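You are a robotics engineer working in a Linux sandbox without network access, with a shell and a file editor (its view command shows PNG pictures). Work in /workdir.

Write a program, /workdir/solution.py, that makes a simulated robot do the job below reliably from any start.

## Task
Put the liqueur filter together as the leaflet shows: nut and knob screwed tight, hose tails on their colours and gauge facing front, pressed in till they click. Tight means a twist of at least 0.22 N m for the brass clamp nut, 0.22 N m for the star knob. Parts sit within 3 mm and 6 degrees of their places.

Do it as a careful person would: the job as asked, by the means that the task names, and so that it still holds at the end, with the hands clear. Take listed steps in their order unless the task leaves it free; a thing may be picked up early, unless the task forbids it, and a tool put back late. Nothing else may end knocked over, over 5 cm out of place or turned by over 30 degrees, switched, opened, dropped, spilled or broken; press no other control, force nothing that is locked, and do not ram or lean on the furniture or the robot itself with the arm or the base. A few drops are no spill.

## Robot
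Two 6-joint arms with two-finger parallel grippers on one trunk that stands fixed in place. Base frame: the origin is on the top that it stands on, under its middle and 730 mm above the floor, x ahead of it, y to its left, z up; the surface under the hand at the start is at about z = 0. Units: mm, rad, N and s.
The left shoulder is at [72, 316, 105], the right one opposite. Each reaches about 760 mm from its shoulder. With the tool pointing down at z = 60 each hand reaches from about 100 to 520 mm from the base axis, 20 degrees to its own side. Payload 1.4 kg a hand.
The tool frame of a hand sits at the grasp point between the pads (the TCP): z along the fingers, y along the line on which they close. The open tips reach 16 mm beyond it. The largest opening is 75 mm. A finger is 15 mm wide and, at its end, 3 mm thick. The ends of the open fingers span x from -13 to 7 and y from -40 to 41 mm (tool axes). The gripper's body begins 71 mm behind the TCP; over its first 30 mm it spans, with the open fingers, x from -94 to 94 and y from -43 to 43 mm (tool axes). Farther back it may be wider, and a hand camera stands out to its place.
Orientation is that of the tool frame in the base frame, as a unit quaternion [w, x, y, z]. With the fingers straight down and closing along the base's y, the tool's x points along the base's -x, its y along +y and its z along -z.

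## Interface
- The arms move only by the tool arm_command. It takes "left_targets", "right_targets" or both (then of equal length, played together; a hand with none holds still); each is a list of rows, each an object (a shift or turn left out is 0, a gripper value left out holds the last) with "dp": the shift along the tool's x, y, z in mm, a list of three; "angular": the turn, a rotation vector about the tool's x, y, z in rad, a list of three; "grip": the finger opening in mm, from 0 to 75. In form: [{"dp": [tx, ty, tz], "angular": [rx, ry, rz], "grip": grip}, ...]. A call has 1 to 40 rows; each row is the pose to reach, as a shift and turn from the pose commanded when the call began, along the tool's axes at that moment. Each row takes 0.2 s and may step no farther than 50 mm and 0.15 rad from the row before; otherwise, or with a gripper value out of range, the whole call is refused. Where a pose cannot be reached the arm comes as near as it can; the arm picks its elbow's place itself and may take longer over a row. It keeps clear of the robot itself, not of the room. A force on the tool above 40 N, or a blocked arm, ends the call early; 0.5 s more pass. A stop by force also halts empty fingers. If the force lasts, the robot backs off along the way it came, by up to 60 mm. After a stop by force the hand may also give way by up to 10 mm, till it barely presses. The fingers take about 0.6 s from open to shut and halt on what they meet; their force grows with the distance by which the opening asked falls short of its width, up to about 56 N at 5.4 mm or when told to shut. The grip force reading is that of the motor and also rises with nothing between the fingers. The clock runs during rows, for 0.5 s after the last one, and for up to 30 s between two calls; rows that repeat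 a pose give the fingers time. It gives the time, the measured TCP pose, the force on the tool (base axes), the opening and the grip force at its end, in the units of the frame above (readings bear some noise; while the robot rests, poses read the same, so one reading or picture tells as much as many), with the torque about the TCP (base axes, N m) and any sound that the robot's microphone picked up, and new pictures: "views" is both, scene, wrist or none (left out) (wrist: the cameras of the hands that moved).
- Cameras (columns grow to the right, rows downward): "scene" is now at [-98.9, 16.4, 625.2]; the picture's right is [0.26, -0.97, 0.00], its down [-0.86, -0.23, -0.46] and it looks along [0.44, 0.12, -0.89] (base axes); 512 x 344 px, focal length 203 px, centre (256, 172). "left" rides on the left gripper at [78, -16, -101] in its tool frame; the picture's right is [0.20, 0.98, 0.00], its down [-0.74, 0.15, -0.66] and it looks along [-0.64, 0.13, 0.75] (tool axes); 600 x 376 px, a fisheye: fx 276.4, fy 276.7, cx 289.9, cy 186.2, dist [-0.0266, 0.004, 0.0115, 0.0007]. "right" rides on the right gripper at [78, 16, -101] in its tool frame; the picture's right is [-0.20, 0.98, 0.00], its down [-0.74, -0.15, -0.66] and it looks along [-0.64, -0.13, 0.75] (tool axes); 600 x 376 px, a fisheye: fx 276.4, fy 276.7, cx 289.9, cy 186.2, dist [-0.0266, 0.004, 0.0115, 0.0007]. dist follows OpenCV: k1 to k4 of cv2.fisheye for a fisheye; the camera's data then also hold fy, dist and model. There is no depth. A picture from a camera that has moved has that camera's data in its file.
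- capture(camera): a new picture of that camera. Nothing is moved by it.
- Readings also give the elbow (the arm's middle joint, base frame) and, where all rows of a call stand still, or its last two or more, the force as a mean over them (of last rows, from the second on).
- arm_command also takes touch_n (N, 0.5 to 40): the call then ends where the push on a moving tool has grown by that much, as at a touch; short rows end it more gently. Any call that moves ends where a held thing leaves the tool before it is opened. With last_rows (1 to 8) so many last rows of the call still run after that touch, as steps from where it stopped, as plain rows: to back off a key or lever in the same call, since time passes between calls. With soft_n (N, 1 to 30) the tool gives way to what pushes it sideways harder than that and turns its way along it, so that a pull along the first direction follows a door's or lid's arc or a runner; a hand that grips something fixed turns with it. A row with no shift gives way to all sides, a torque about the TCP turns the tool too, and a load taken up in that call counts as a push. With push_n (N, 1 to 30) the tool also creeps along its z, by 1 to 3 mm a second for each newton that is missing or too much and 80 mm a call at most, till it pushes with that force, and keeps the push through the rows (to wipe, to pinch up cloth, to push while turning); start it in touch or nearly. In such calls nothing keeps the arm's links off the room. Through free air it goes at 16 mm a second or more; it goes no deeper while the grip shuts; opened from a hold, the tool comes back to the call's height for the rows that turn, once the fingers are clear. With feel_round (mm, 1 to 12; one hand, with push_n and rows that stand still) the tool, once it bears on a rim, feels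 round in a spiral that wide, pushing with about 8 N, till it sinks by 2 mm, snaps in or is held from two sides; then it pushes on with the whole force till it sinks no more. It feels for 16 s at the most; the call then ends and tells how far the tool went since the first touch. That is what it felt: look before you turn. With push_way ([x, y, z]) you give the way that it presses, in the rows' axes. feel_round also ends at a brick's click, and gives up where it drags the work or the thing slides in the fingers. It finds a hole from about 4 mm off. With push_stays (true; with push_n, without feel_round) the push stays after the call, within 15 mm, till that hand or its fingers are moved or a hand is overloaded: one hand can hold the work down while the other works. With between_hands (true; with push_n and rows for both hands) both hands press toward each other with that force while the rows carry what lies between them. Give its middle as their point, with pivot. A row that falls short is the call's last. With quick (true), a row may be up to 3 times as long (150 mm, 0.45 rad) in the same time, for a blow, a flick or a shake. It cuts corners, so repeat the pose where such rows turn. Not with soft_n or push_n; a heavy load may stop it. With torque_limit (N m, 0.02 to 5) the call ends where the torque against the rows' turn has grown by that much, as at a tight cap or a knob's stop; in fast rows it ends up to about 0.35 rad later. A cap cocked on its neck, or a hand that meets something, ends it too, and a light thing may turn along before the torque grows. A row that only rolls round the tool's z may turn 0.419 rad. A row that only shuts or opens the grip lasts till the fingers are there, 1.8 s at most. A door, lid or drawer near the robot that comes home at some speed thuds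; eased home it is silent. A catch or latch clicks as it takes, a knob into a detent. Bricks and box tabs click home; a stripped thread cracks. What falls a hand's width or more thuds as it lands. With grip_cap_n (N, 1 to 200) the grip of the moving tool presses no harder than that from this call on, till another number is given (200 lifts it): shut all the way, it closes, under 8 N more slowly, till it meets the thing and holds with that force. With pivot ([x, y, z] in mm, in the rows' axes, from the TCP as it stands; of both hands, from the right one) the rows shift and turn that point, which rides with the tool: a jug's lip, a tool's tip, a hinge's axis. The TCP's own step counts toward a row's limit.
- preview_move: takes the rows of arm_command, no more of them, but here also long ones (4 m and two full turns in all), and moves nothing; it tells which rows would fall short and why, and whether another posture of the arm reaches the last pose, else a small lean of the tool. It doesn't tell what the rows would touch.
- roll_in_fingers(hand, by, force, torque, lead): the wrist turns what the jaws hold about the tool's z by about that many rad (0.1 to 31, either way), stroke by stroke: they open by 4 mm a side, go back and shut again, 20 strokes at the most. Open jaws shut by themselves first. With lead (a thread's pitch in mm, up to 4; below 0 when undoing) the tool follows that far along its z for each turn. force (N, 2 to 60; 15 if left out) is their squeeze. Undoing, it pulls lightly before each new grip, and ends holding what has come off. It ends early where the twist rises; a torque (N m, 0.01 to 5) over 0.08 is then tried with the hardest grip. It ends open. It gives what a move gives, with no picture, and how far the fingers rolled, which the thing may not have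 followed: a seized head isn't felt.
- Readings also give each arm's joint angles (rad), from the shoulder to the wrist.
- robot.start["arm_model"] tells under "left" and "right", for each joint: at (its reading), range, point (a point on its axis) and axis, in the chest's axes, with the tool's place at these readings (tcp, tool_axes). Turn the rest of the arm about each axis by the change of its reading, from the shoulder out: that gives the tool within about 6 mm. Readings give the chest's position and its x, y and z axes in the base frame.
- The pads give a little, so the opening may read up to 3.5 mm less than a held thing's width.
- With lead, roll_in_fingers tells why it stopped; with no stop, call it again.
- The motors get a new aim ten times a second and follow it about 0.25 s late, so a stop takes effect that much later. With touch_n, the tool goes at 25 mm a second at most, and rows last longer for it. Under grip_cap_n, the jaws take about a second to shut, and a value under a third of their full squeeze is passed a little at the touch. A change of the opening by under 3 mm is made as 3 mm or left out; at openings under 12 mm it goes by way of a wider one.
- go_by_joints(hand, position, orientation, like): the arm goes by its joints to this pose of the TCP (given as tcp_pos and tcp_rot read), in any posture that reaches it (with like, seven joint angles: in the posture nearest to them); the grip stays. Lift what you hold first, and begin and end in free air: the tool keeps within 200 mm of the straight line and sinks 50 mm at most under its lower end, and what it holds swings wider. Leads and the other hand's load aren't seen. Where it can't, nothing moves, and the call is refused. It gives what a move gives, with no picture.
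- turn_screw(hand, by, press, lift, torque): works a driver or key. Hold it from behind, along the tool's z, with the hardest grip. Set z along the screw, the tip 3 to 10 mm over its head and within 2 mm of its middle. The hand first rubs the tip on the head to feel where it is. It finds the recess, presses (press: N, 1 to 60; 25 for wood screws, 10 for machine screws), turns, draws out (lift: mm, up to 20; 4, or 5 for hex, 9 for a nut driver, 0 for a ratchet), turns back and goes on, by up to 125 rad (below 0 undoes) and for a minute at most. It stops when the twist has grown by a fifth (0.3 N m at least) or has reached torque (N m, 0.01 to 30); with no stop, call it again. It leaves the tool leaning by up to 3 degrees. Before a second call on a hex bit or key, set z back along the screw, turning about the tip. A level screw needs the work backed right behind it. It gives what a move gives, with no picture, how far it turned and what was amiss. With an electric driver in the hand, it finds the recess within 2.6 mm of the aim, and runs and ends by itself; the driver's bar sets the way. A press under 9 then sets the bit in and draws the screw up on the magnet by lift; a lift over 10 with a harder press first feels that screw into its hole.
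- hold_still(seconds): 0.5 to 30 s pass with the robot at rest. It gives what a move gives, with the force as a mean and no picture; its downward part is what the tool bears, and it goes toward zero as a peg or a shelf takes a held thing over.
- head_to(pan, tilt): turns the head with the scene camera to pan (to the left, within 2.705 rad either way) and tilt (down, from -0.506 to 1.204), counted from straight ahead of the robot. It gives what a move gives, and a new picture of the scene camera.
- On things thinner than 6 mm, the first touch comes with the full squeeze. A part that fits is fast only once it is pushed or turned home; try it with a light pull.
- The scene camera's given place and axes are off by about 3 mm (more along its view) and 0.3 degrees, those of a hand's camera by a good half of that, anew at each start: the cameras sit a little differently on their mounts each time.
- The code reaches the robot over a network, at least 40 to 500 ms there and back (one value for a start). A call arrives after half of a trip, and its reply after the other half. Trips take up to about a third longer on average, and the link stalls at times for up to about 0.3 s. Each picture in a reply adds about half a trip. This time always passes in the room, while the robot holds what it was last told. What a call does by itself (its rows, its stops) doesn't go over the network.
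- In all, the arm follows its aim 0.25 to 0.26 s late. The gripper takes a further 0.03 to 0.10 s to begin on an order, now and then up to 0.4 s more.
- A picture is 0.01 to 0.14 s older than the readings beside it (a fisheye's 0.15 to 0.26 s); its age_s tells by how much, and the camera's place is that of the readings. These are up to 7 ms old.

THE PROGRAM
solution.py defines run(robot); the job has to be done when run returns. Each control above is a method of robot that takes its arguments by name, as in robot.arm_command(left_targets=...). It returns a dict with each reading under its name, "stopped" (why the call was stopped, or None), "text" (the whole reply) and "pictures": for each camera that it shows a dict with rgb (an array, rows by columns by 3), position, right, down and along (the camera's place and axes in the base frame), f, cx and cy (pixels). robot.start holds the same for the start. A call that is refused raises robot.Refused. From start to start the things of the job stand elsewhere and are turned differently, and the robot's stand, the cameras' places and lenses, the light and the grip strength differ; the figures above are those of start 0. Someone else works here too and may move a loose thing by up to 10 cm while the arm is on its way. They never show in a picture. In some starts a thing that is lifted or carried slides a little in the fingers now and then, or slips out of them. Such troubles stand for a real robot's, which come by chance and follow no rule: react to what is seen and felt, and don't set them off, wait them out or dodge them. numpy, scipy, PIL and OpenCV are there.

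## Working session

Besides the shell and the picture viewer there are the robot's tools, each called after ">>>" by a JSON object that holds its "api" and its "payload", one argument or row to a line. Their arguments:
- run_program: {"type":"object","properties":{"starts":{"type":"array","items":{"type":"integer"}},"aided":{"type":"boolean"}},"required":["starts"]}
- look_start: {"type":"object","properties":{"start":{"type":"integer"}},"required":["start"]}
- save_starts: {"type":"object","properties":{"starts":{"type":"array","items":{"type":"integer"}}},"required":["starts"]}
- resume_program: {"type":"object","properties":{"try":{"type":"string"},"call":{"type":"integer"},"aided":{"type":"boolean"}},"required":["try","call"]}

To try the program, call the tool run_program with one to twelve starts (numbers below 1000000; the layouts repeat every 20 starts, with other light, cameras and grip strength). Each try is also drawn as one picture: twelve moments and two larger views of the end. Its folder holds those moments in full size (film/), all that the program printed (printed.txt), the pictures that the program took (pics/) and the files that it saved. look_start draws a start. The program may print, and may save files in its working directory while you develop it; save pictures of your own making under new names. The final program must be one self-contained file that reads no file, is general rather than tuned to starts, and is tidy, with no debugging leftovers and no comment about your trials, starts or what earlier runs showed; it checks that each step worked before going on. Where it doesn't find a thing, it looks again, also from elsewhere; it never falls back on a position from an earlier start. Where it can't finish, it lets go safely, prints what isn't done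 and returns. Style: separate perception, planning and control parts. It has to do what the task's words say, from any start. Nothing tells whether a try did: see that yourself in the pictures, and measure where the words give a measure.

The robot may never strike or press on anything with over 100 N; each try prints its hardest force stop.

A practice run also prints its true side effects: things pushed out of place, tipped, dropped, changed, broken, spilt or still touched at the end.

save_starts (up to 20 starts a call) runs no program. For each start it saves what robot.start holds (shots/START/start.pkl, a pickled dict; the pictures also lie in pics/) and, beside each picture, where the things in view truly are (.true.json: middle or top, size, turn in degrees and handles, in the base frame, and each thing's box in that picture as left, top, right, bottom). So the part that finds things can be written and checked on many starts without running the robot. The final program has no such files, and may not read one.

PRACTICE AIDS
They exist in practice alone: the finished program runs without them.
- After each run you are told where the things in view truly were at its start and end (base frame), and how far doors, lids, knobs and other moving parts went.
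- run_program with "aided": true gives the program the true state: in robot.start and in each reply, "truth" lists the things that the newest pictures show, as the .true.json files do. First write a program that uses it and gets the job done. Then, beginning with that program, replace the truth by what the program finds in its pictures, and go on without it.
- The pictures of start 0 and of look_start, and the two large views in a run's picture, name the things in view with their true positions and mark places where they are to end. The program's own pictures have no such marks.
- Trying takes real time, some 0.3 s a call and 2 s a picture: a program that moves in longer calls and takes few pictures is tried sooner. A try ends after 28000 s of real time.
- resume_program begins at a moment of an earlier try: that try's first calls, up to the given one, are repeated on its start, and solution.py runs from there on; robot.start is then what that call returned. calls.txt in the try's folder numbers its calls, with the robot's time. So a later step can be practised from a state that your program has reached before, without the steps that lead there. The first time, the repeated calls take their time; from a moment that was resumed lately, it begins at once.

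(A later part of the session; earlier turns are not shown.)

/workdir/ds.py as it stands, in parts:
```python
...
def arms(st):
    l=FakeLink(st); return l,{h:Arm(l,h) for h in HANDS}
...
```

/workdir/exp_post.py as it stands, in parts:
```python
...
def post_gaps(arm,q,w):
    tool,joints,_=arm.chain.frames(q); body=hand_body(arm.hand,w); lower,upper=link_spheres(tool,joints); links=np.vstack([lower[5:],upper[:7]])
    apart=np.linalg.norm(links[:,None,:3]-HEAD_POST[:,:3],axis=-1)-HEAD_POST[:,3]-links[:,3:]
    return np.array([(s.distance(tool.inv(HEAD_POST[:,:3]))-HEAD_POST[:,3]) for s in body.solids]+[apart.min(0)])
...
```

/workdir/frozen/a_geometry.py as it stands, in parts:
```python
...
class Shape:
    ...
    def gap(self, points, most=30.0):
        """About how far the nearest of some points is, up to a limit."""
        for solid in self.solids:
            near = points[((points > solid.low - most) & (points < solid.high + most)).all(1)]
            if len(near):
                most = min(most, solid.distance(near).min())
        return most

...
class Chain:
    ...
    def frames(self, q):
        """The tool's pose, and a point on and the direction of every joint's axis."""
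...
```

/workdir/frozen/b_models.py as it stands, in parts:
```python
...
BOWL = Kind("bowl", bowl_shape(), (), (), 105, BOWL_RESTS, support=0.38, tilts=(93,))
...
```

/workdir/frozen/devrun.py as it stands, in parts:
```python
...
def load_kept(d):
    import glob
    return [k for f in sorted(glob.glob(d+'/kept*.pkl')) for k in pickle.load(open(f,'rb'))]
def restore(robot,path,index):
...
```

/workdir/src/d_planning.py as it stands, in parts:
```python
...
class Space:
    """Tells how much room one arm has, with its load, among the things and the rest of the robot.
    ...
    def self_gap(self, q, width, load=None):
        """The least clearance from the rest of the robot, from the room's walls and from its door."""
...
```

>>> {"api": "run_program", "payload": {
  "starts": [1003,383,403,379,364,365],
  "aided": true
}}

```text
start 1003: the program ran to its end; ended at 517 s after 162 calls; force stops 0; side effects: none; picture: runs/056_start1003/film.png
truly, at the start (base frame, mm): filter base middle [292.0, 146.0, 81.0], turned 26.0 degrees; drain disc middle [367.0, 547.0, 13.0], turned 88.0 degrees; filter pad middle [292.0, 549.0, 18.0], turned 88.0 degrees; drain disc middle [364.0, 457.0, 13.0], turned 88.0 degrees; filter pad middle [289.0, 459.0, 18.0], turned 88.0 degrees; drain disc middle [362.0, 367.0, 13.0], turned 88.0 degrees; filter pad middle [287.0, 369.0, 18.0], turned 88.0 degrees; drain disc middle [21.0, 518.0, 5.0], turned 153.0 degrees; bowl seal middle [318.0, -55.0, 19.0], turned 95.0 degrees; filter bowl middle [414.0, -189.0, 60.0], turned 26.0 degrees; brass clamp nut middle [214.0, 461.0, 15.0], turned 88.0 degrees; star knob middle [196.0, 349.0, 21.0], turned 5.0 degrees; blue hose tail middle [192.0, -12.0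, 20.0], turned -155.0 degrees; yellow hose tail middle [210.0, -128.0, 33.0], turned -85.0 degrees; pressure gauge middle [216.0, -197.0, 44.0], turned -85.0 degrees; disc board middle [289.0, 459.0, 11.0], turned -92.0 degrees
truly, at the end (base frame, mm): filter base middle [292.0, 146.0, 81.0], turned 26.0 degrees; drain disc middle [367.0, 547.0, 13.0], turned 88.0 degrees; filter pad middle [292.0, 549.0, 18.0], turned 88.0 degrees; drain disc middle [364.0, 457.0, 13.0], turned 88.0 degrees; filter pad middle [289.0, 459.0, 18.0], turned 88.0 degrees; drain disc middle [362.0, 367.0, 13.0], turned 88.0 degrees; filter pad middle [287.0, 369.0, 18.0], turned 88.0 degrees; drain disc middle [21.0, 518.0, 5.0], turned 153.0 degrees; bowl seal middle [318.0, -55.0, 19.0], turned 95.0 degrees; filter bowl middle [414.0, -189.0, 60.0], turned 26.0 degrees; brass clamp nut middle [214.0, 461.0, 15.0], turned 88.0 degrees; star knob middle [196.0, 349.0, 21.0], turned 5.0 degrees; blue hose tail middle [231.0, 89.0, 53.0], turned -135.0 degrees; yellow hose tail middle [374.0, 160.0, 53.0], turned -90.0 degrees; pressure gauge middle [208.0, 136.0, 64.0], turned 26.0 degrees; disc board middle [289.0, 459.0, 11.0], turned -92.0 degrees
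done cpu 122

start 383: the program ran to its end; ended at 546 s after 148 calls; force stops 0; side effects: none; picture: runs/056_start383/film.png
truly, at the start (base frame, mm): filter base middle [292.0, 146.0, 81.0], turned 26.0 degrees; drain disc middle [367.0, 547.0, 13.0], turned 88.0 degrees; filter pad middle [292.0, 549.0, 18.0], turned 88.0 degrees; drain disc middle [364.0, 457.0, 13.0], turned 88.0 degrees; filter pad middle [289.0, 459.0, 18.0], turned 88.0 degrees; drain disc middle [362.0, 367.0, 13.0], turned 88.0 degrees; filter pad middle [287.0, 369.0, 18.0], turned 88.0 degrees; drain disc middle [21.0, 518.0, 5.0], turned 153.0 degrees; bowl seal middle [318.0, -55.0, 19.0], turned 95.0 degrees; filter bowl middle [414.0, -189.0, 60.0], turned 26.0 degrees; brass clamp nut middle [214.0, 461.0, 15.0], turned 88.0 degrees; star knob middle [196.0, 349.0, 21.0], turned 5.0 degrees; blue hose tail middle [192.0, -12.0, 20.0], turned -155.0 degrees; yellow hose tail middle [210.0, -128.0, 33.0], turned -85.0 degrees; pressure gauge middle [216.0, -197.0, 44.0], turned -85.0 degrees; disc board middle [289.0, 459.0, 11.0], turned -92.0 degrees
truly, at the end (base frame, mm): filter base middle [292.0, 146.0, 81.0], turned 26.0 degrees; drain disc middle [367.0, 547.0, 13.0], turned 88.0 degrees; filter pad middle [292.0, 549.0, 18.0], turned 88.0 degrees; drain disc middle [364.0, 457.0, 13.0], turned 88.0 degrees; filter pad middle [289.0, 459.0, 18.0], turned 88.0 degrees; drain disc middle [362.0, 367.0, 13.0], turned 88.0 degrees; filter pad middle [287.0, 369.0, 18.0], turned 88.0 degrees; drain disc middle [21.0, 518.0, 5.0], turned 153.0 degrees; bowl seal middle [318.0, -55.0, 19.0], turned 95.0 degrees; filter bowl middle [414.0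, -189.0, 60.0], turned 26.0 degrees; brass clamp nut middle [214.0, 461.0, 15.0], turned 88.0 degrees; star knob middle [196.0, 349.0, 21.0], turned 5.0 degrees; blue hose tail middle [231.0, 90.0, 53.0], turned -124.0 degrees; yellow hose tail middle [375.0, 159.0, 53.0], turned -91.0 degrees; pressure gauge middle [208.0, 136.0, 64.0], turned 26.0 degrees; disc board middle [289.0, 459.0, 11.0], turned -92.0 degrees
done cpu 114

start 403: the program ran to its end; ended at 445 s after 146 calls; force stops 0; side effects: none; picture: runs/056_start403/film.png
truly, at the start (base frame, mm): filter base middle [292.0, 146.0, 81.0], turned 26.0 degrees; drain disc middle [367.0, 547.0, 13.0], turned 88.0 degrees; filter pad middle [292.0, 549.0, 18.0], turned 88.0 degrees; drain disc middle [364.0, 457.0, 13.0], turned 88.0 degrees; filter pad middle [289.0, 459.0, 18.0], turned 88.0 degrees; drain disc middle [362.0, 367.0, 13.0], turned 88.0 degrees; filter pad middle [287.0, 369.0, 18.0], turned 88.0 degrees; drain disc middle [21.0, 518.0, 5.0], turned 153.0 degrees; bowl seal middle [318.0, -55.0, 19.0], turned 95.0 degrees; filter bowl middle [414.0, -189.0, 60.0], turned 26.0 degrees; brass clamp nut middle [214.0, 461.0, 15.0], turned 88.0 degrees; star knob middle [196.0, 349.0, 21.0], turned 5.0 degrees; blue hose tail middle [192.0, -12.0, 20.0], turned -155.0 degrees; yellow hose tail middle [210.0, -128.0, 33.0], turned -85.0 degrees; pressure gauge middle [216.0, -197.0, 44.0], turned -85.0 degrees; disc board middle [289.0, 459.0, 11.0], turned -92.0 degrees
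truly, at the end (base frame, mm): filter base middle [292.0, 146.0, 81.0], turned 26.0 degrees; drain disc middle [367.0, 547.0, 13.0], turned 88.0 degrees; filter pad middle [292.0, 549.0, 18.0], turned 88.0 degrees; drain disc middle [364.0, 457.0, 13.0], turned 88.0 degrees; filter pad middle [289.0, 459.0, 18.0], turned 88.0 degrees; drain disc middle [362.0, 367.0, 13.0], turned 88.0 degrees; filter pad middle [287.0, 369.0, 18.0], turned 88.0 degrees; drain disc middle [21.0, 518.0, 5.0], turned 153.0 degrees; bowl seal middle [319.0, -55.0, 19.0], turned 95.0 degrees; filter bowl middle [414.0, -189.0, 60.0], turned 26.0 degrees; brass clamp nut middle [214.0, 461.0, 15.0], turned 88.0 degrees; star knob middle [196.0, 349.0, 21.0], turned 5.0 degrees; blue hose tail middle [231.0, 90.0, 53.0], turned -94.0 degrees; yellow hose tail middle [375.0, 160.0, 53.0], turned -105.0 degrees; pressure gauge middle [208.0, 136.0, 64.0], turned 26.0 degrees; disc board middle [289.0, 459.0, 11.0], turned -92.0 degrees
done cpu 114

start 379: the program ran to its end; ended at 676 s after 191 calls; force stops 0; side effects: none; picture: runs/056_start379/film.png
truly, at the start (base frame, mm): filter base middle [301.0, 168.0, 81.0], turned 1.0 degrees; drain disc middle [352.0, 539.0, 13.0], turned 92.0 degrees; filter pad middle [277.0, 536.0, 18.0], turned 92.0 degrees; drain disc middle [355.0, 449.0, 13.0], turned 92.0 degrees; filter pad middle [281.0, 446.0, 18.0], turned 92.0 degrees; drain disc middle [383.0, 336.0, 13.0], turned -2.0 degrees; filter pad middle [284.0, 356.0, 18.0], turned 92.0 degrees; drain disc middle [28.0, 513.0, 5.0], turned 134.0 degrees; bowl seal middle [333.0, -68.0, 19.0], turned 90.0 degrees; filter bowl middle [412.0, -271.0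, 58.0], turned 31.0 degrees; brass clamp nut middle [206.0, 443.0, 15.0], turned 92.0 degrees; star knob middle [209.0, 353.0, 21.0], turned 92.0 degrees; blue hose tail middle [209.0, -14.0, 20.0], turned -29.0 degrees; yellow hose tail middle [218.0, -131.0, 33.0], turned -90.0 degrees; pressure gauge middle [245.0, -265.0, 16.0], turned -17.0 degrees; disc board middle [281.0, 446.0, 11.0], turned -88.0 degrees
truly, at the end (base frame, mm): filter base middle [255.0, 129.0, 81.0], turned 3.0 degrees; drain disc middle [352.0, 539.0, 13.0], turned 92.0 degrees; filter pad middle [277.0, 536.0, 18.0], turned 92.0 degrees; drain disc middle [355.0, 449.0, 13.0], turned 92.0 degrees; filter pad middle [281.0, 446.0, 18.0], turned 92.0 degrees; drain disc middle [383.0, 336.0, 13.0], turned -2.0 degrees; filter pad middle [284.0, 356.0, 18.0], turned 92.0 degrees; drain disc middle [28.0, 513.0, 5.0], turned 134.0 degrees; bowl seal middle [333.0, -69.0, 19.0], turned 90.0 degrees; filter bowl middle [412.0, -271.0, 58.0], turned 31.0 degrees; brass clamp nut middle [206.0, 443.0, 15.0], turned 92.0 degrees; star knob middle [209.0, 353.0, 21.0], turned 92.0 degrees; blue hose tail middle [177.0, 101.0, 53.0], turned 147.0 degrees; yellow hose tail middle [336.0, 110.0, 53.0], turned -133.0 degrees; pressure gauge middle [174.0, 153.0, 64.0], turned 3.0 degrees; disc board middle [281.0, 446.0, 11.0], turned -88.0 degrees
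done cpu 164

start 364: the program ran to its end; ended at 819 s after 246 calls; force stops 0; side effects: none; picture: runs/056_start364/film.png
truly, at the start (base frame, mm): filter base middle [358.0, 9.0, 81.0], turned -172.0 degrees; drain disc middle [409.0, 407.0, 13.0], turned 90.0 degrees; filter pad middle [325.0, 381.0, 18.0], turned 91.0 degrees; drain disc middle [402.0, 292.0, 13.0], turned 91.0 degrees; filter pad middle [327.0, 291.0, 18.0], turned 91.0 degrees; drain disc middle [404.0, 202.0, 13.0], turned 91.0 degrees; filter pad middle [329.0, 201.0, 18.0], turned 91.0 degrees; drain disc middle [224.0, 403.0, 13.0], turned 9.0 degrees; bowl seal middle [383.0, -218.0, 19.0], turned 90.0 degrees; filter bowl middle [370.0, -423.0, 59.0], turned 177.0 degrees; brass clamp nut middle [252.0, 289.0, 15.0], turned 91.0 degrees; star knob middle [246.0, 168.0, 21.0], turned -154.0 degrees; blue hose tail middle [284.0, -115.0, 12.0], turned -121.0 degrees; yellow hose tail middle [241.0, -289.0, 20.0], turned 0.0 degrees; pressure gauge middle [268.0, -351.0, 44.0], turned -90.0 degrees; disc board middle [327.0, 291.0, 11.0], turned -89.0 degrees
truly, at the end (base frame, mm): filter base middle [202.0, 21.0, 81.0], turned -170.0 degrees; drain disc middle [409.0, 407.0, 13.0], turned 90.0 degrees; filter pad middle [325.0, 381.0, 18.0], turned 91.0 degrees; drain disc middle [402.0, 292.0, 13.0], turned 91.0 degrees; filter pad middle [327.0, 291.0, 18.0], turned 91.0 degrees; drain disc middle [404.0, 202.0, 13.0], turned 91.0 degrees; filter pad middle [329.0, 201.0, 18.0], turned 91.0 degrees; drain disc middle [224.0, 403.0, 13.0], turned 9.0 degrees; bowl seal middle [387.0, -216.0, 19.0], turned 90.0 degrees; filter bowl middle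 [363.0, -474.0, 52.0], turned 174.0 degrees; brass clamp nut middle [252.0, 289.0, 15.0], turned 91.0 degrees; star knob middle [246.0, 168.0, 21.0], turned -154.0 degrees; blue hose tail middle [276.0, 59.0, 53.0], turned -110.0 degrees; yellow hose tail middle [119.0, 31.0, 53.0], turned -167.0 degrees; pressure gauge middle [286.0, 8.0, 64.0], turned -170.0 degrees; bowl board middle [357.0, -278.0, 10.0], turned -90.0 degrees
done cpu 224

start 365: the program ran to its end; ended at 745 s after 229 calls; force stops 0; side effects: none; picture: runs/056_start365/film.png
truly, at the start (base frame, mm): filter base middle [407.0, -4.0, 81.0], turned 78.0 degrees; drain disc middle [401.0, 379.0, 13.0], turned 90.0 degrees; filter pad middle [326.0, 379.0, 18.0], turned 90.0 degrees; drain disc middle [401.0, 289.0, 13.0], turned 90.0 degrees; filter pad middle [326.0, 289.0, 18.0], turned 90.0 degrees; drain disc middle [412.0, 208.0, 13.0], turned -55.0 degrees; filter pad middle [326.0, 199.0, 18.0], turned 90.0 degrees; drain disc middle [213.0, 402.0, 12.0], turned -79.0 degrees; bowl seal middle [392.0, -238.0, 19.0], turned 86.0 degrees; filter bowl middle [446.0, -406.0, 60.0], turned -98.0 degrees; brass clamp nut middle [251.0, 289.0, 15.0], turned 90.0 degrees; star knob middle [244.0, 167.0, 21.0], turned 161.0 degrees; blue hose tail middle [274.0, -173.0, 20.0], turned 33.0 degrees; yellow hose tail middle [272.0, -292.0, 33.0], turned -94.0 degrees; pressure gauge middle [219.0, -306.0, 17.0], turned 22.0 degrees; bowl board middle [357.0, -298.0, 10.0], turned -94.0 degrees
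truly, at the end (base frame, mm): filter base middle [163.0, -9.0, 81.0], turned 72.0 degrees; drain disc middle [401.0, 379.0, 13.0], turned 90.0 degrees; filter pad middle [326.0, 379.0, 18.0], turned 90.0 degrees; drain disc middle [401.0, 289.0, 13.0], turned 90.0 degrees; filter pad middle [326.0, 289.0, 18.0], turned 90.0 degrees; drain disc middle [412.0, 208.0, 13.0], turned -55.0 degrees; filter pad middle [326.0, 199.0, 18.0], turned 90.0 degrees; drain disc middle [213.0, 402.0, 12.0], turned -79.0 degrees; bowl seal middle [392.0, -238.0, 19.0], turned 86.0 degrees; filter bowl middle [446.0, -406.0, 60.0], turned -98.0 degrees; brass clamp nut middle [251.0, 289.0, 15.0], turned 90.0 degrees; star knob middle [244.0, 167.0, 21.0], turned 161.0 degrees; blue hose tail middle [161.0, -93.0, 54.0], turned -21.0 degrees; yellow hose tail middle [210.0, 59.0, 53.0], turned -83.0 degrees; pressure gauge middle [112.0, -77.0, 64.0], turned 72.0 degrees; bowl board middle [357.0, -298.0, 10.0], turned -94.0 degrees
done cpu 153
```

```bash
cd /workdir && grep -E "TROUBLE|plan|STOPPED|HEARD" runs/056*/log.txt | sed 's/runs.056_start//; s/log.txt//' | cut -c1-150
```

```text
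1003/:  107 plan gauge [ 213.4 -197.2   44.6] right 1.80 (10, 90, -15, 0, (0.0), (0.0), (34.0)) 64 direct
1003/:  153 HEARD snap
1003/:  160 plan blue tail [192.7 -10.1  20.9] right 9.24 (-40, 0, 0, 0, (0.0), (0.0), (9.5)) 44 stand
1003/:  178 TROUBLE press in the blue tail the fingers missed the blue tail
1003/:  195 plan blue tail [190.7  -9.8  24. ] right 11.74 (90, 0, 0, 90, (0.0), (0.0), (12.3)) 68 table
1003/:  254 plan blue tail [ 344.3 -333.1    7.1] right 7.62 (62, 0, 0, 0, (0.0), (0.0), (9.5)) 44 stand
1003/:  396 plan blue tail [228.4  92.2  56.9] left 1.84 (0, 0, 0, 0, (0.0), (0.0), (9.5)) 44 direct
1003/:  450 HEARD snap
1003/:  456 plan yellow tail [ 206.5 -128.4   33. ] left 4.15 (28, 0, 0, 0, (0.0), (0.0), (9.5)) 44 direct
1003/:  504 HEARD snap
364/:  141 STOPPED stopped in row 5 (left hand): the held thing left the tool; the commanded pose is now the measured one
364/:  156 plan gauge [ 266.3 -350.2   44.6] right 4.30 (0, 90, 0, 0, (0.0), (0.0), (34.0)) 64 stand
364/:  208 plan gauge [274.8  61.9  67.1] left 1.25 (10, 90, -15, 0, (0.0), (0.0), (34.0)) 64 direct
364/:  259 HEARD snap
364/:  266 plan blue tail [ 285.4 -114.9   12.3] left 8.56 (-52, 0, 0, 0, (0.0), (0.0), (9.5)) 44 stand
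364/:  331 plan blue tail [277.2  57.   59.3] left 2.56 (0, 0, 0, 0, (0.0), (0.0), (9.5)) 44 direct
364/:  384 HEARD snap
364/:  389 plan yellow tail [ 240.4 -288.7   20.6] right 15.79 (75, 0, 0, 0, (0.0), (0.0), (28.0)) 28 table
364/:  432 TROUBLE press in the yellow tail the fingers missed the yellow tail
364/:  453 plan yellow tail [ 240.1 -288.6   20.5] right 16.15 (105, 0, 0, 0, (0.0), (0.0), (28.0)) 28 table
364/:  496 TROUBLE press in the yellow tail the fingers missed the yellow tail
364/:  517 plan yellow tail [ 239.7 -288.7   21.2] right 16.49 (62, 0, 0, 0, (0.0), (0.0), (9.5)) 44 stand
364/:  558 TROUBLE press in the yellow tail the fingers missed the yellow tail
364/:  580 plan yellow tail [ 240.1 -287.8   20.5] right 18.63 (105, 0, 0, 0, (0.0), (0.0), (28.0)) 28 table
364/:  622 TROUBLE press in the yellow tail the fingers missed the yellow tail
364/:  644 plan yellow tail [ 239.9 -287.6   20.9] right 19.02 (62, 0, 0, 0, (0.0), (0.0), (9.5)) 44 stand
364/:  744 plan yellow tail [120.8  35.1  58.4] right 1.86 (0, 0, 0, 0, (0.0), (0.0), (9.5)) 44 direct
364/:  806 HEARD snap
365/:  164 plan gauge [ 218.3 -308.    18.1] right 13.71 (-105, 270, -25, 0, (0.0), (0.0), (34.0)) 53.70 table
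365/:  231 plan gauge [321.3 -69.9  11.3] right 5.64 (-56, 270, 0, 0, (0.0), (0.0), (34.0)) 64 stand
365/:  282 plan gauge [107. -78.  69.] right 1.71 (10, 90, -15, 0, (0.0), (0.0), (34.0)) 64 direct
365/:  339 HEARD snap
365/:  345 plan blue tail [ 274.9 -174.    21.6] right 8.84 (-56, 0, 0, 0, (0.0), (0.0), (9.5)) 44 stand
365/:  409 plan blue tail [157.5 -94.   60.2] right 2.62 (-10, 0, 0, 0, (0.0), (0.0), (9.5)) 44 direct
365/:  479 TROUBLE press in the blue tail the blue tail did not click
365/:  530 TROUBLE press in the blue tail the blue tail did not click
365/:  559 TROUBLE press in the blue tail the blue tail has moved
365/:  566 plan blue tail [357.9 -78.5  10.2] right 7.49 (-52, 0, 0, 0, (0.0), (0.0), (9.5)) 44 stand
365/:  619 plan blue tail [159.3 -93.7  59.7] right 2.61 (-10, 0, 0, 0, (0.0), (0.0), (9.5)) 44 direct
365/:  671 HEARD snap
365/:  677 plan yellow tail [ 269.4 -294.9   33. ] right 3.09 (0, 0, 0, 0, (0.0), (0.0), (9.5)) 44 direct
365/:  731 HEARD snap
379/:  227 plan gauge [ 242.4 -264.    16.4] right 10.07 (105, 270, 25, 0, (0.0), (0.0), (34.0)) 64 table
379/:  269 TROUBLE press in the gauge the gauge has moved
379/:  278 plan gauge [ 227.4 -336.7    4.6] right 10.69 (105, 270, 25, 0, (0.0), (0.0), (34.0)) 64 table
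379/:  350 plan gauge [110.2 -59.5   8. ] left 6.11 (-62, 90, 0, 0, (0.0), (0.0), (34.0)) 64 stand
379/:  410 plan gauge [171.8 153.9  67.5] left 2.58 (-10, 270, -15, 0, (0.0), (0.0), (34.0)) 64 direct
379/:  462 HEARD snap
379/:  468 plan blue tail [210.1 -10.2  20.5] right 7.50 (-48, 0, 0, 0, (0.0), (0.0), (9.5)) 44 stand
379/:  529 plan blue tail [334.1 114.5  55.6] left 2.84 (10, 0, 0, 0, (0.0), (0.0), (9.5)) 44 direct
379/:  590 HEARD snap
379/:  596 plan yellow tail [ 217.5 -127.4   33. ] left 4.40 (28, 0, 0, 0, (0.0), (0.0), (9.5)) 44 direct
379/:  662 HEARD snap
383/:  118 plan gauge [ 214.3 -197.6   44.6] right 1.80 (10, 90, -15, 0, (0.0), (0.0), (34.0)) 64 direct
383/:  179 HEARD snap
383/:  186 plan blue tail [192.6  -8.4  20.1] right 11.84 (90, 0, 0, 90, (0.0), (0.0), (12.3)) 68 table
383/:  239 plan blue tail [ 344.2 -332.6   10.8] right 7.59 (62, 0, 0, 0, (0.0), (0.0), (9.5)) 44 stand
383/:  391 plan blue tail [227.   92.9  58.3] left 1.74 (0, 0, 0, 0, (0.0), (0.0), (9.5)) 44 direct
383/:  455 HEARD snap
383/:  461 plan yellow tail [ 209.5 -124.4   33. ] left 4.27 (-10, 0, 0, 0, (0.0), (0.0), (9.5)) 44 direct
383/:  532 HEARD snap
403/:  101 plan gauge [ 214.1 -197.    44.6] right 1.80 (10, 90, -15, 0, (0.0), (0.0), (34.0)) 64 direct
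403/:  152 HEARD snap
403/:  157 plan blue tail [192.9  -8.8  20. ] right 10.25 (-48, 0, 0, 0, (0.0), (0.0), (9.5)) 33 stand
403/:  169 TROUBLE press in the blue tail the camera does not find the blue tail
403/:  189 plan blue tail [190.2  -7.   20. ] right 11.83 (90, 0, 0, 90, (0.0), (0.0), (12.3)) 68 table
403/:  239 plan blue tail [ 339.5 -330.5    6.2] right 7.72 (62, 0, 0, 0, (0.0), (0.0), (9.5)) 44 stand
403/:  316 plan blue tail [230.2  95.4  57.4] left 1.79 (0, 0, 0, 0, (0.0), (0.0), (9.5)) 44 direct
403/:  376 HEARD snap
403/:  381 plan yellow tail [ 207.5 -128.2   33. ] left 3.93 (28, 0, 0, 0, (0.0), (0.0), (9.5)) 44 direct
403/:  434 HEARD snap
```

```bash
cd /workdir && awk '$1>=389 && $1<=700' runs/056_start364/log.txt | grep -vE "located|changes|found" | cut -c1-140 | head -50; awk '$1>=130 && $1<=156' runs/056_start364/log.txt | cut -c1-140; awk '$1>=160 && $1<=180' runs/056_start1003/log.txt | cut -c1-140;  awk '$1>=157 && $1<=170' runs/056_start403/log.txt | cut -c1-140
```

```text
  389    TRUE let go blue tail [ 0.7  0.4 53. ] tilt 2 yaw 60 [28.0, 78.0]
  389 base 0.90 0.12 95 [-0.1  0.9  0.8 -0.   0.2 -0.1] #75
  389 seated 0.90 0.75 1.00 [ 0.3  0.6 -0.9  0.5 -0.3 -0.1] #76
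  389 STEP 17 press in the yellow tail t=389.1
  389 plan yellow tail [ 240.4 -288.7   20.6] right 15.79 (75, 0, 0, 0, (0.0), (0.0), (28.0)) 28 table
  419 see yellow tail 0.85 0.74 1.00 [-0.4  0.7 -2.8 -0.6  0.2  2.2] #77
  424 see yellow tail 0.81 0.66 1.00 [ 0.1 -1.  -2.6 -3.3  0.1  0.7] #78
  429 at [ 0.3 -0.1  8.1  0.3 -0.3 -0.1]
  429 width 27.60 0.10
  432 TROUBLE press in the yellow tail the fingers missed the yellow tail
  453 rate yellow tail [ 242.5 -289.1   14.3] 87 0.76 2
  453 plan yellow tail [ 240.1 -288.6   20.5] right 16.15 (105, 0, 0, 0, (0.0), (0.0), (28.0)) 28 table
  483 see yellow tail 0.79 0.64 1.00 [ 1.  -0.3 -1.4  1.5  0.1  1.8] #83
  488 see yellow tail 0.75 0.57 1.00 [ 0.4 -0.4 -0.6 -0.3 -0.  -0.1] #84
  493 at [ 2.3  2.6  7.6  0.8 -0.7  0.5]
  493 width 28.20 0.20
  496 TROUBLE press in the yellow tail the fingers missed the yellow tail
  517 rate yellow tail [ 241.8 -289.    15.7] 84 0.74 2
  517 plan yellow tail [ 239.7 -288.7   21.2] right 16.49 (62, 0, 0, 0, (0.0), (0.0), (9.5)) 44 stand
  545 see yellow tail 0.83 0.69 1.00 [ 1.7  0.2 -3.9  2.6  0.2  2.6] #89
  550 see yellow tail 0.84 0.71 1.00 [ 0.1  0.6  0.9  1.   0.  -0. ] #90
  555 at [ 4.   2.5  5.5  1.6 -0.8 -0.8]
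  555 width 43.90 0.10
  558 TROUBLE press in the yellow tail the fingers missed the yellow tail
  580 rate yellow tail [ 242.9 -288.4   13.3] 87 0.76 2
  580 plan yellow tail [ 240.1 -287.8   20.5] right 18.63 (105, 0, 0, 0, (0.0), (0.0), (28.0)) 28 table
  610 see yellow tail 0.77 0.61 1.00 [ 1.4 -0.5 -2.3  1.1  0.   1.1] #95
  615 see yellow tail 0.78 0.62 1.00 [ 0.3 -0.6 -0.1  0.3 -0.  -0.5] #96
  620 at [ 1.2  2.3  7.8  0.8 -0.7  0.2]
  620 width 28.00 0.10
  622 TROUBLE press in the yellow tail the fingers missed the yellow tail
  644 rate yellow tail [ 242.6 -287.9   13.8] 86 0.73 2
  644 plan yellow tail [ 239.9 -287.6   20.9] right 19.02 (62, 0, 0, 0, (0.0), (0.0), (9.5)) 44 stand
  674 see yellow tail 0.85 0.72 1.00 [ 1.3  0.5 -2.6  2.9  0.1  1.9] #101
  678 see yellow tail 0.85 0.71 1.00 [ 0.6 -0.2 -0.8 -2.7 -0.  -0.2] #102
  683 at [ 3.6  2.1  5.1  1.3 -1.  -0.4]
  685 width 22.60 28.50
  687 load 0.71 0.78 [-2.4 -1.   2.7  0.7 -2.2 -1.2] #103
  698 load 0.65 0.77 [-0.2  0.1  0.7 -0.1 -1.   0.1] #104
  698 base 0.78 0.30 221 [-0.3  7.1  2.6  1.   0.5 -0.2] #105
  130 haul [-8.9  1.   0. ] [15.   1.4  1.7 -1.9 -0.9  4. ] 15.40 [15.4, -1.7, -9.6]
  133 haul [-13.4   0.6   0. ] [ 7.9  1.2  2.  -1.7 -0.3  3.5] 15.40 [17.1, 0.4, -6.6]
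  135 haul [-15.8   0.3   0. ] [ 6.1  0.6  3.1 -1.9 -0.3  3.7] 15.50 [18.3, -0.7, -6.7]
  137 haul [-17.7   0.1   0. ] [ 2.9 -0.1  4.4 -1.7  0.3  2.8] 15.40 [16.3, 0.6, -4.5]
  140 haul [-18.5   0.1   0. ] [ 2.7 -0.8  5.  -1.1 -0.3  1.6] 15.20 [17.2, 1.5, -3.8]
  141 STOPPED stopped in row 5 (left hand): the held thing left the tool; the commanded pose is now the measured one
  153 located 0.78 [206.  27.   0.] -169.81
  153 spot [206.  27.   0.] -169.81 [-10.   0.   0.] 0.41
  156 STEP 15 press in the gauge t=156.4
  156 plan gauge [ 266.3 -350.2   44.6] right 4.30 (0, 90, 0, 0, (0.0), (0.0), (34.0)) 64 stand
  160    TRUE let go gauge [ 0.1 -0.2 64. ] tilt 0 yaw 0 [29.0, 100.0]
  160 base 0.68 0.33 293 [ 1.5 -0.4  4.5 -0.2  0.2 -0.1] #27
  160 seated 0.83 0.75 1.00 [ 0.   1.2 -0.7  0.3  0.3 -0.2] #28
  160 STEP 16 press in the blue tail t=159.5
  160 plan blue tail [192.7 -10.1  20.9] right 9.24 (-40, 0, 0, 0, (0.0), (0.0), (9.5)) 44 stand
  170 see blue tail 0.82 0.84 1.00 [ 3.6  3.1  0.3  2.7 -6.1 -4.8] #29
  173 see blue tail 0.72 0.78 1.00 [-1.1  0.3  1.  -0.   0.1  0.2] #30
  176 at [-22.6 -12.4  19.6  -0.4   0.9   1.2]
  176 width 43.70 0.00
  178 TROUBLE press in the blue tail the fingers missed the blue tail
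  157    TRUE let go gauge [ 0.1 -0.2 64. ] tilt 0 yaw 0 [29.0, 100.0]
  157 base 0.74 0.33 294 [-0.3  0.   3.6  0.1  0.2  0.1] #31
  157 seated 0.85 0.77 1.00 [ 0.3  1.3 -1.1  0.1  0.1 -0.2] #32
  157 STEP 16 press in the blue tail t=157.4
  157 plan blue tail [192.9  -8.8  20. ] right 10.25 (-48, 0, 0, 0, (0.0), (0.0), (9.5)) 33 stand
  167 see blue tail 0.65 0.72 1.00 [ 4.5  7.4 -0.   4.6 -8.2 -3.9] #33
  169 see blue tail 0.00 0.61 1.00 [-1.5  1.2  3.6  1.3 -3.4  1.3] #34
  169 TROUBLE press in the blue tail the camera does not find the blue tail
```

```bash
cd /workdir && awk '$1>=409 && $1<=672' runs/056_start365/log.txt | grep -E "press|enter|push|TRUE|TROUBLE|width|plan|HEARD" | cut -c1-140 | head -60
```

```text
  409    TRUE let go blue tail [-0.1  1.7 -3. ] tilt 7 yaw -105 [35.0, 86.0]
  409 plan blue tail [157.5 -94.   60.2] right 2.62 (-10, 0, 0, 0, (0.0), (0.0), (9.5)) 44 direct
  429 width 23.10 29.60
  448    TRUE lined blue tail [ 0.1  1.2 71. ] tilt 1 yaw -90 [46.0, 95.0]
  454 entered 7.56
  459 pushed 5.59
  461 press 6 [ 2.1  0.4  3.9 -0.  -0.3 -0. ] [1.1, -1.1, 9.1]
  463 press 12 [ 2.7 -0.2  2.2 -0.1 -0.6  0.2] [3.0, 0.3, 15.7]
  465 press 17 [ 3.2 -0.4 -0.2 -0.3 -0.7  0.1] [2.3, -0.9, 18.7]
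  467 press 22 [ 3.3 -0.6 -0.6 -0.1 -1.2 -0. ] [2.7, 0.2, 20.0]
  469 press 27 [ 2.2 -1.8 -3.2 -0.7 -0.7 -0. ] [0.8, 0.6, 27.0]
  471 press 31 [ 3.7 -1.  -1.6 -0.3 -1.2  0. ] [-1.6, -0.3, 24.8]
  473 press 35 [ 2.5 -2.7 -4.3 -1.  -0.5  0. ] [-0.5, -0.2, 28.4]
  479 TROUBLE press in the blue tail the blue tail did not click
  499    TRUE lined blue tail [ 0.4  0.3 70. ] tilt 1 yaw -59 [45.0, 94.0]
  506 entered 8.32
  510 pushed 6.59
  512 press 6 [ 1.2  1.   4.5  0.3 -0.1 -0.1] [2.9, 2.4, 12.0]
  514 press 12 [ 1.4  0.9  3.4  0.4 -0.2 -0.2] [2.0, 1.8, 15.9]
  516 press 17 [ 1.8  0.8  2.7  0.3 -0.3 -0.2] [0.6, 1.4, 18.4]
  518 press 22 [ 1.8  0.9  0.6  0.3 -0.5 -0.2] [3.2, 1.2, 25.1]
  520 press 27 [ 2.4  0.5 -0.2  0.1 -0.8 -0. ] [1.5, -1.1, 27.8]
  522 press 31 [ 1.8 -0.8 -1.8 -0.3 -0.6  0. ] [2.0, 0.0, 29.1]
  524 press 35 [ 2.3 -0.  -2.  -0.5 -0.5  0. ] [-0.5, 0.9, 31.0]
  530 TROUBLE press in the blue tail the blue tail did not click
  559    TRUE let go blue tail [-14.1 -11.6 -10.9] tilt 90 yaw -127 [0.0, 24.0]
  559 TROUBLE press in the blue tail the blue tail has moved
  566 plan blue tail [357.9 -78.5  10.2] right 7.49 (-52, 0, 0, 0, (0.0), (0.0), (9.5)) 44 stand
  588 width 23.00 29.40
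  605    TRUE lined blue tail [-0.2 -1.  70. ] tilt 1 yaw -107 [46.0, 95.0]
  611 entered 7.99
  616 pushed 6.79
  619    TRUE let go blue tail [ 1.7  0.7 -2.4] tilt 0 yaw -108 [36.0, 85.0]
  619 plan blue tail [159.3 -93.7  59.7] right 2.61 (-10, 0, 0, 0, (0.0), (0.0), (9.5)) 44 direct
  640 width 23.20 29.60
  654    TRUE lined blue tail [ 0.1  1.2 71. ] tilt 2 yaw -93 [46.0, 95.0]
  660 entered 6.59
  665 pushed 5.13
  667 press 6 [ 1.8 -0.1  3.1 -0.3 -0.3 -0. ] [1.8, 0.4, 10.3]
  669 press 12 [ 2.3 -0.7  2.1 -0.3 -0.6 -0. ] [1.8, -0.3, 15.0]
  671 HEARD snap
  671 press 17 [ 2.6 -0.7 -1.5 -0.5 -0.7 -0. ] [2.1, -0.1, 18.2]
```

```bash
cd /workdir && grep "reach" runs/056*/trace.txt | cut -c1-260; awk '$1>=429 && $1<=530' runs/056_start365/log.txt | grep -E "load|base|off" | cut -c1-140 | head -40; python3 show.py 056s364:77,78,83,84,90,103+056s403:33,34 4 400
```

```text
runs/056_start1003/trace.txt:47 172.4 arm_ r n21  -> p[167.6 -23.5  51.7] w43.7 g0 F[0.2 1.5 1.3] T[-0.07, 0.04, 0.06]  {'right hand out of reach, approached as far as the arm can': "row 6 (row 6: the arm would meet the robot's body; short by 7.0 mm and 0.017 
runs/056_start1003/trace.txt:49 174.6 arm_ r n21  -> p[168.9 -23.9  49.2] w43.7 g0 F[-0.4 -1.3  0.2] T[0.01, 0.02, -0.02]  {'right hand out of reach, approached as far as the arm can': "row 2 (row 2: the arm would meet the robot's body; short by 6.0 mm and 0.0
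runs/056_start403/trace.txt:49 168.7 arm_ r n21  -> p[168.  -18.   51.1] w32.8 g0 F[0.7 0.3 0.8] T[-0.05, 0.06, 0.01]  {'right hand out of reach, approached as far as the arm can': "row 6 (row 6: the arm would meet the robot's body; short by 3.0 mm and 0.017 r
  431 load 0.60 0.60 [ 0.2 -0.3 -0.5 -1.6 -1.2 -0.3] #69
  435 load 0.51 0.63 [ 0.3  0.2 -0.7 -0.5 -0.6 -0.1] #70
  435 base 0.90 0.19 141 [-1.1 -1.2  2.2 -0.   0.1 -0.2] #71
  439 load 0.77 0.70 [ 0.1  0.2 -0.5  1.  -3.7  0.3] #72
  439 base 0.96 0.13 98 [ 1.  -0.   1.8 -0.1  0.2 -0.1] #73
  439 off [-0.9 -0.6  0.7 -2.  -3.4 -0.2]
  444 load 0.71 0.70 [ 0.5 -0.  -1.   0.6 -1.1  0.2] #74
  444 base 0.98 0.13 95 [-1.6 -0.   1.8 -0.1  0.3  0.3] #75
  444 off [ 0.9 -0.1  0.3 -0.9 -1.1 -0.3]
  448 load 0.74 0.70 [ 0.3 -0.1 -0.4  0.2 -0.2  0.1] #76
  448 base 0.90 0.14 102 [-0.1  0.   2.   0.   0.3 -0. ] #77
  448 off [ 0.2  0.4  0.5 -0.4  0.1 -0.1]
  486 load 0.83 0.73 [ 1.3  0.4 -2.7  0.2 -0.8 -0. ] #78
  495 load 0.68 0.72 [-1.  -0.3  1.7 -0.1  0.3 -0. ] #79
  495 base 0.93 0.20 152 [ 0.9 -1.4  2.3 -0.3  0.   0.1] #80
  499 load 0.70 0.71 [ 0.3 -0.1 -0.1  0.3  0.3  0.1] #81
  499 base 0.95 0.20 147 [ 0.2  0.2  2.2 -0.2  0.1 -0.1] #82
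  499 off [ 0.5  0.1  0.8 -0.4  0.3  0.2]
```

View /workdir/v/a.png

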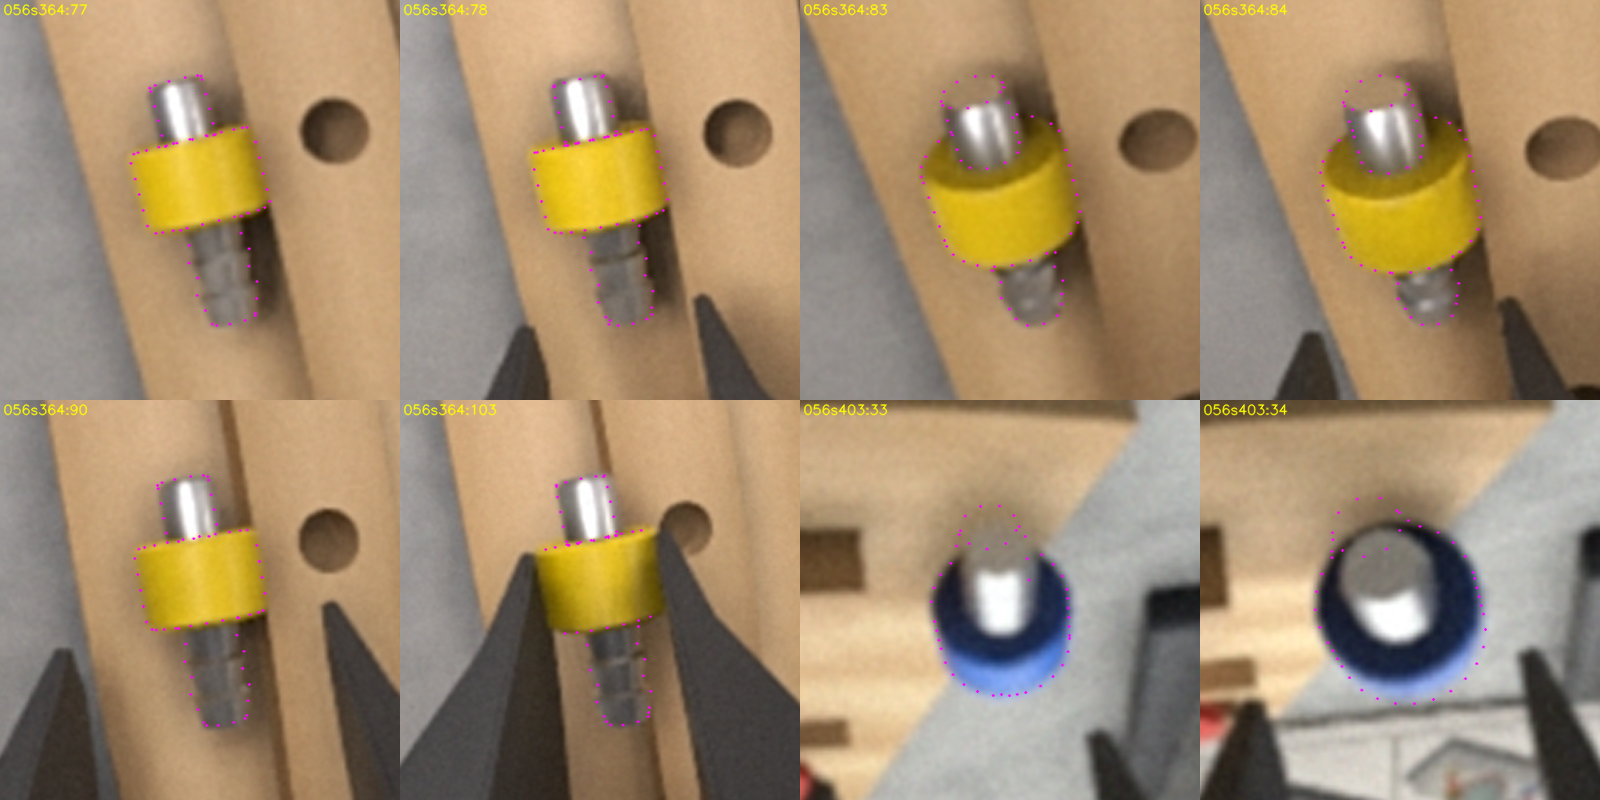

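View /workdir/runs/056_start364/film.png

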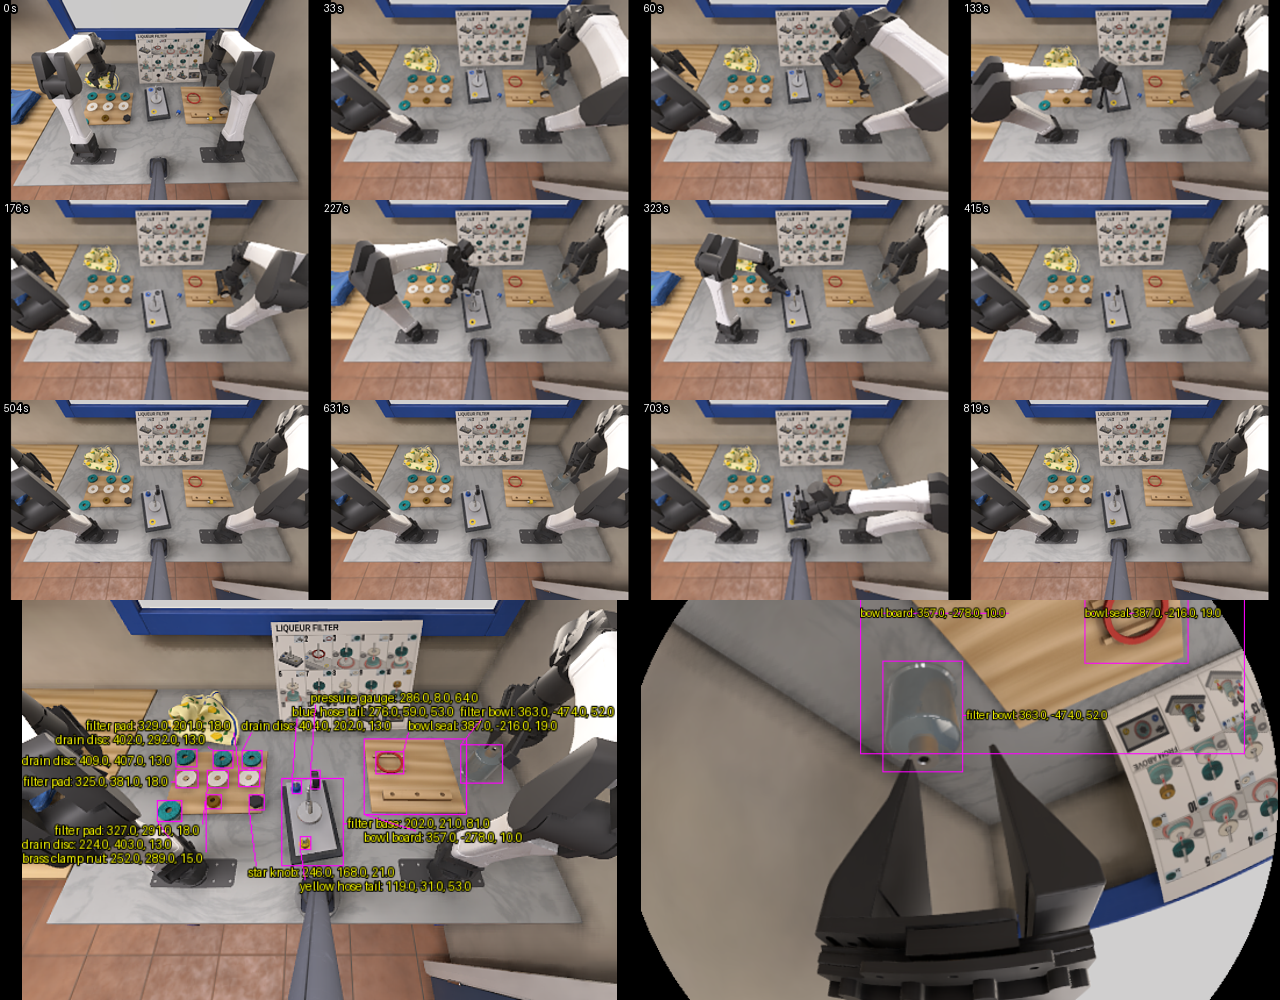

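```bash
cd /workdir && sed -n '/^def refit/,/^def track_load/p' src/c_vision.py; grep -n "BOARD_FIXTURES\b" -A4 src/b_models.py | head -12; cat > t75.py <<'EOF'
from devrun import *
K=load_kept('runs/056_start364'); L=open('runs/056_start364/log.txt').read().split('\n'); last=None
for i,k in enumerate(K):
    for x in k[5]['truth'] or []:
        if x['name']=='filter bowl' and x['centre']!=last: last=x['centre']; print(i,L[k[0]-1][:30],last)
job=restore(None,'runs/056_start364',17); print([(p.kind.name,p.middle) for p in job.world.parts if p.kind is BOWL]); arm=job.arms[1]
for i in (77,78,83,84,89,90):
    q=K[i][5]['angles']+arm.offset; tool,j,_=arm.chain.frames(q); print(i,q,j[3:].round(),Space(job.world,arm).gap(q,28))
K=load_kept('runs/056_start1003'); job=restore(None,'runs/056_start1003',16); arm=job.arms[1]
from exp_post import post_gaps
for q in (K[30][5]['angles'],K[30][5]['angles']+arm.offset): print(q.round(2),post_gaps(arm,q,44).min(1),arm.chain.frames(q)[1][3:].round(),Space(job.world,arm).self_gap(q,44))
EOF
python3 t75.py | tr -d '\n' | sed 's/\]\] /]] /g' | fold -w 220
```

```text
def refit(view, kind, pose, sigma, reach=6, axes=np.eye(3)):
    """Fits a part that should be close to a pose. A disc is also tried nearer, as its last groove can pass for its rim."""
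    guesses = [pose] + [pose.shifted(unit(view.pose.p - pose.p) * 5)] * (kind is DISC)
    starts = [view.slide(kind.shape, guess, reach, 1 if reach < 8 else 2)[1] for guess in guesses]
    fits = [view.fit(kind.shape, start, sigma, (4, 3, 3, 2, 2), pose, axes) for start in starts]
    seen = max(fits, key=lambda fit: fit.support)
    seen.pose = facing([view], kind, seen.pose)
    return judge(view, kind, seen)


def like(part, pose):
    """The pose, for a round part without the turn about its axis that nobody can see."""
    return Pose(pose.p, swing(part.pose.axis, pose.axis) @ part.pose.R) if part.kind.round else pose


def squared(kind, pose):
    """The pose, for a round part that is not upright turned about its axis so that its y is level."""
    if not kind.round or not 5 < pose.tilt < 175:
        return pose
    across = unit(cross(UP, pose.axis))
    return Pose(pose.p, np.c_[cross(across, pose.axis), across, pose.axis])


def track(view, part, pose, reach=10, may_lean=True):
    """Fits a part that stands or lies near a pose. It counts as upright unless a lean fits clearly better."""
    kind = part.kind
    seen = refit(view, kind, pose, spread(5, 3, 7, 10), reach)
    if seen.pose.tilt < (14 if may_lean else 25):
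        erect = seen.pose.turned(swing(seen.pose.axis, UP), seen.pose(kind.shape.ball[0]))
        standing = refit(view, kind, erect, spread(5, 3, 0.2, 10), 3)
        seen = standing if seen.pose.tilt < 7 or standing.support > seen.support - (0.07 if may_lean else 0.25) else seen
    seen.pose = like(part, seen.pose)
    seen.score *= plausibility(kind, seen.pose)
    return seen


def track_load(view, load):
146:BOARD_FIXTURES = [(Shape().block(15, 90, BOARD_TOP, RACK_TOP - 0.5), Pose((-85, 0, 0)))]
147-PLATE = Shape().block(36, 100, 0, 10)
148-PLATES = [(PLATE, Pose((60, y, 0))) for y in (300, -300)]
149-NECK = Shape(1.0).tube(14, DECK + 93, DECK + 110, 6).tube(3.9, DECK + 110, ROD_TOP)
150-SEAL = Kind("seal", Shape().tube(41.5, 0, 5, 33.8, colour="red"), ("red",), (32, 43), 3, upright(RAIL_TOP),
0    83 errors [ 0.3 -0.1 -0.1   [370.0, -423.0, 59.0]21   167 see gauge 0.89 0.88 1.00 [363.0, -474.0, 52.0][('bowl', array([ 368.6, -421.4,   59.3])), ('bowl', array([202.4,  19.6,  97.5]))]77 [-0.6 -0.3  2.2  1.3  1.4
  1. ] [[ 240. -399.  322.] [ 268. -416.  245.] [ 235. -389.  214.]] 30.078 [-0.5 -0.3  2.4  1.1  1.4  1.1] [[ 246. -389.  284.] [ 275. -405.  206.] [ 240. -380.  175.]] 10.22547760573780883 [ 0.2 -0.4  2.2  1.4  1.9  1.
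8] [[ 243. -272.  337.] [ 278. -267.  261.] [ 239. -284.  230.]] 30.084 [ 0.1 -0.4  2.4  1.2  1.9  1.6] [[ 242. -290.  300.] [ 280. -288.  226.] [ 240. -300.  193.]] 5.97248373857729689 [-0.8 -0.4  2.4  1.2  1.1  0.7] [[
 189. -418.  295.] [ 211. -442.  217.] [ 193. -401.  189.]] 12.3529967396709790 [-0.7 -0.3  2.5  1.   1.1  0.7] [[ 208. -416.  253.] [ 231. -436.  175.] [ 209. -395.  148.]] 6.891092518776668[ 1.5 -0.2  2.5  0.3  2.3  0.
9] [ 58.9  35.6  58.9  58.9   7.5 -15.   17.1  72.3] [[  74. -101.  255.] [  79.  -29.  212.] [ 101.  -52.  169.]] -15.032473187405984[ 1.5 -0.2  2.5  0.3  2.3  0.9] [52.9 29.  52.9 55.5  9.5 -6.8 16.5 70.4] [[  72. -100
.  254.] [  77.  -28.  210.] [ 100.  -51.  168.]] -6.8456716375307565
```

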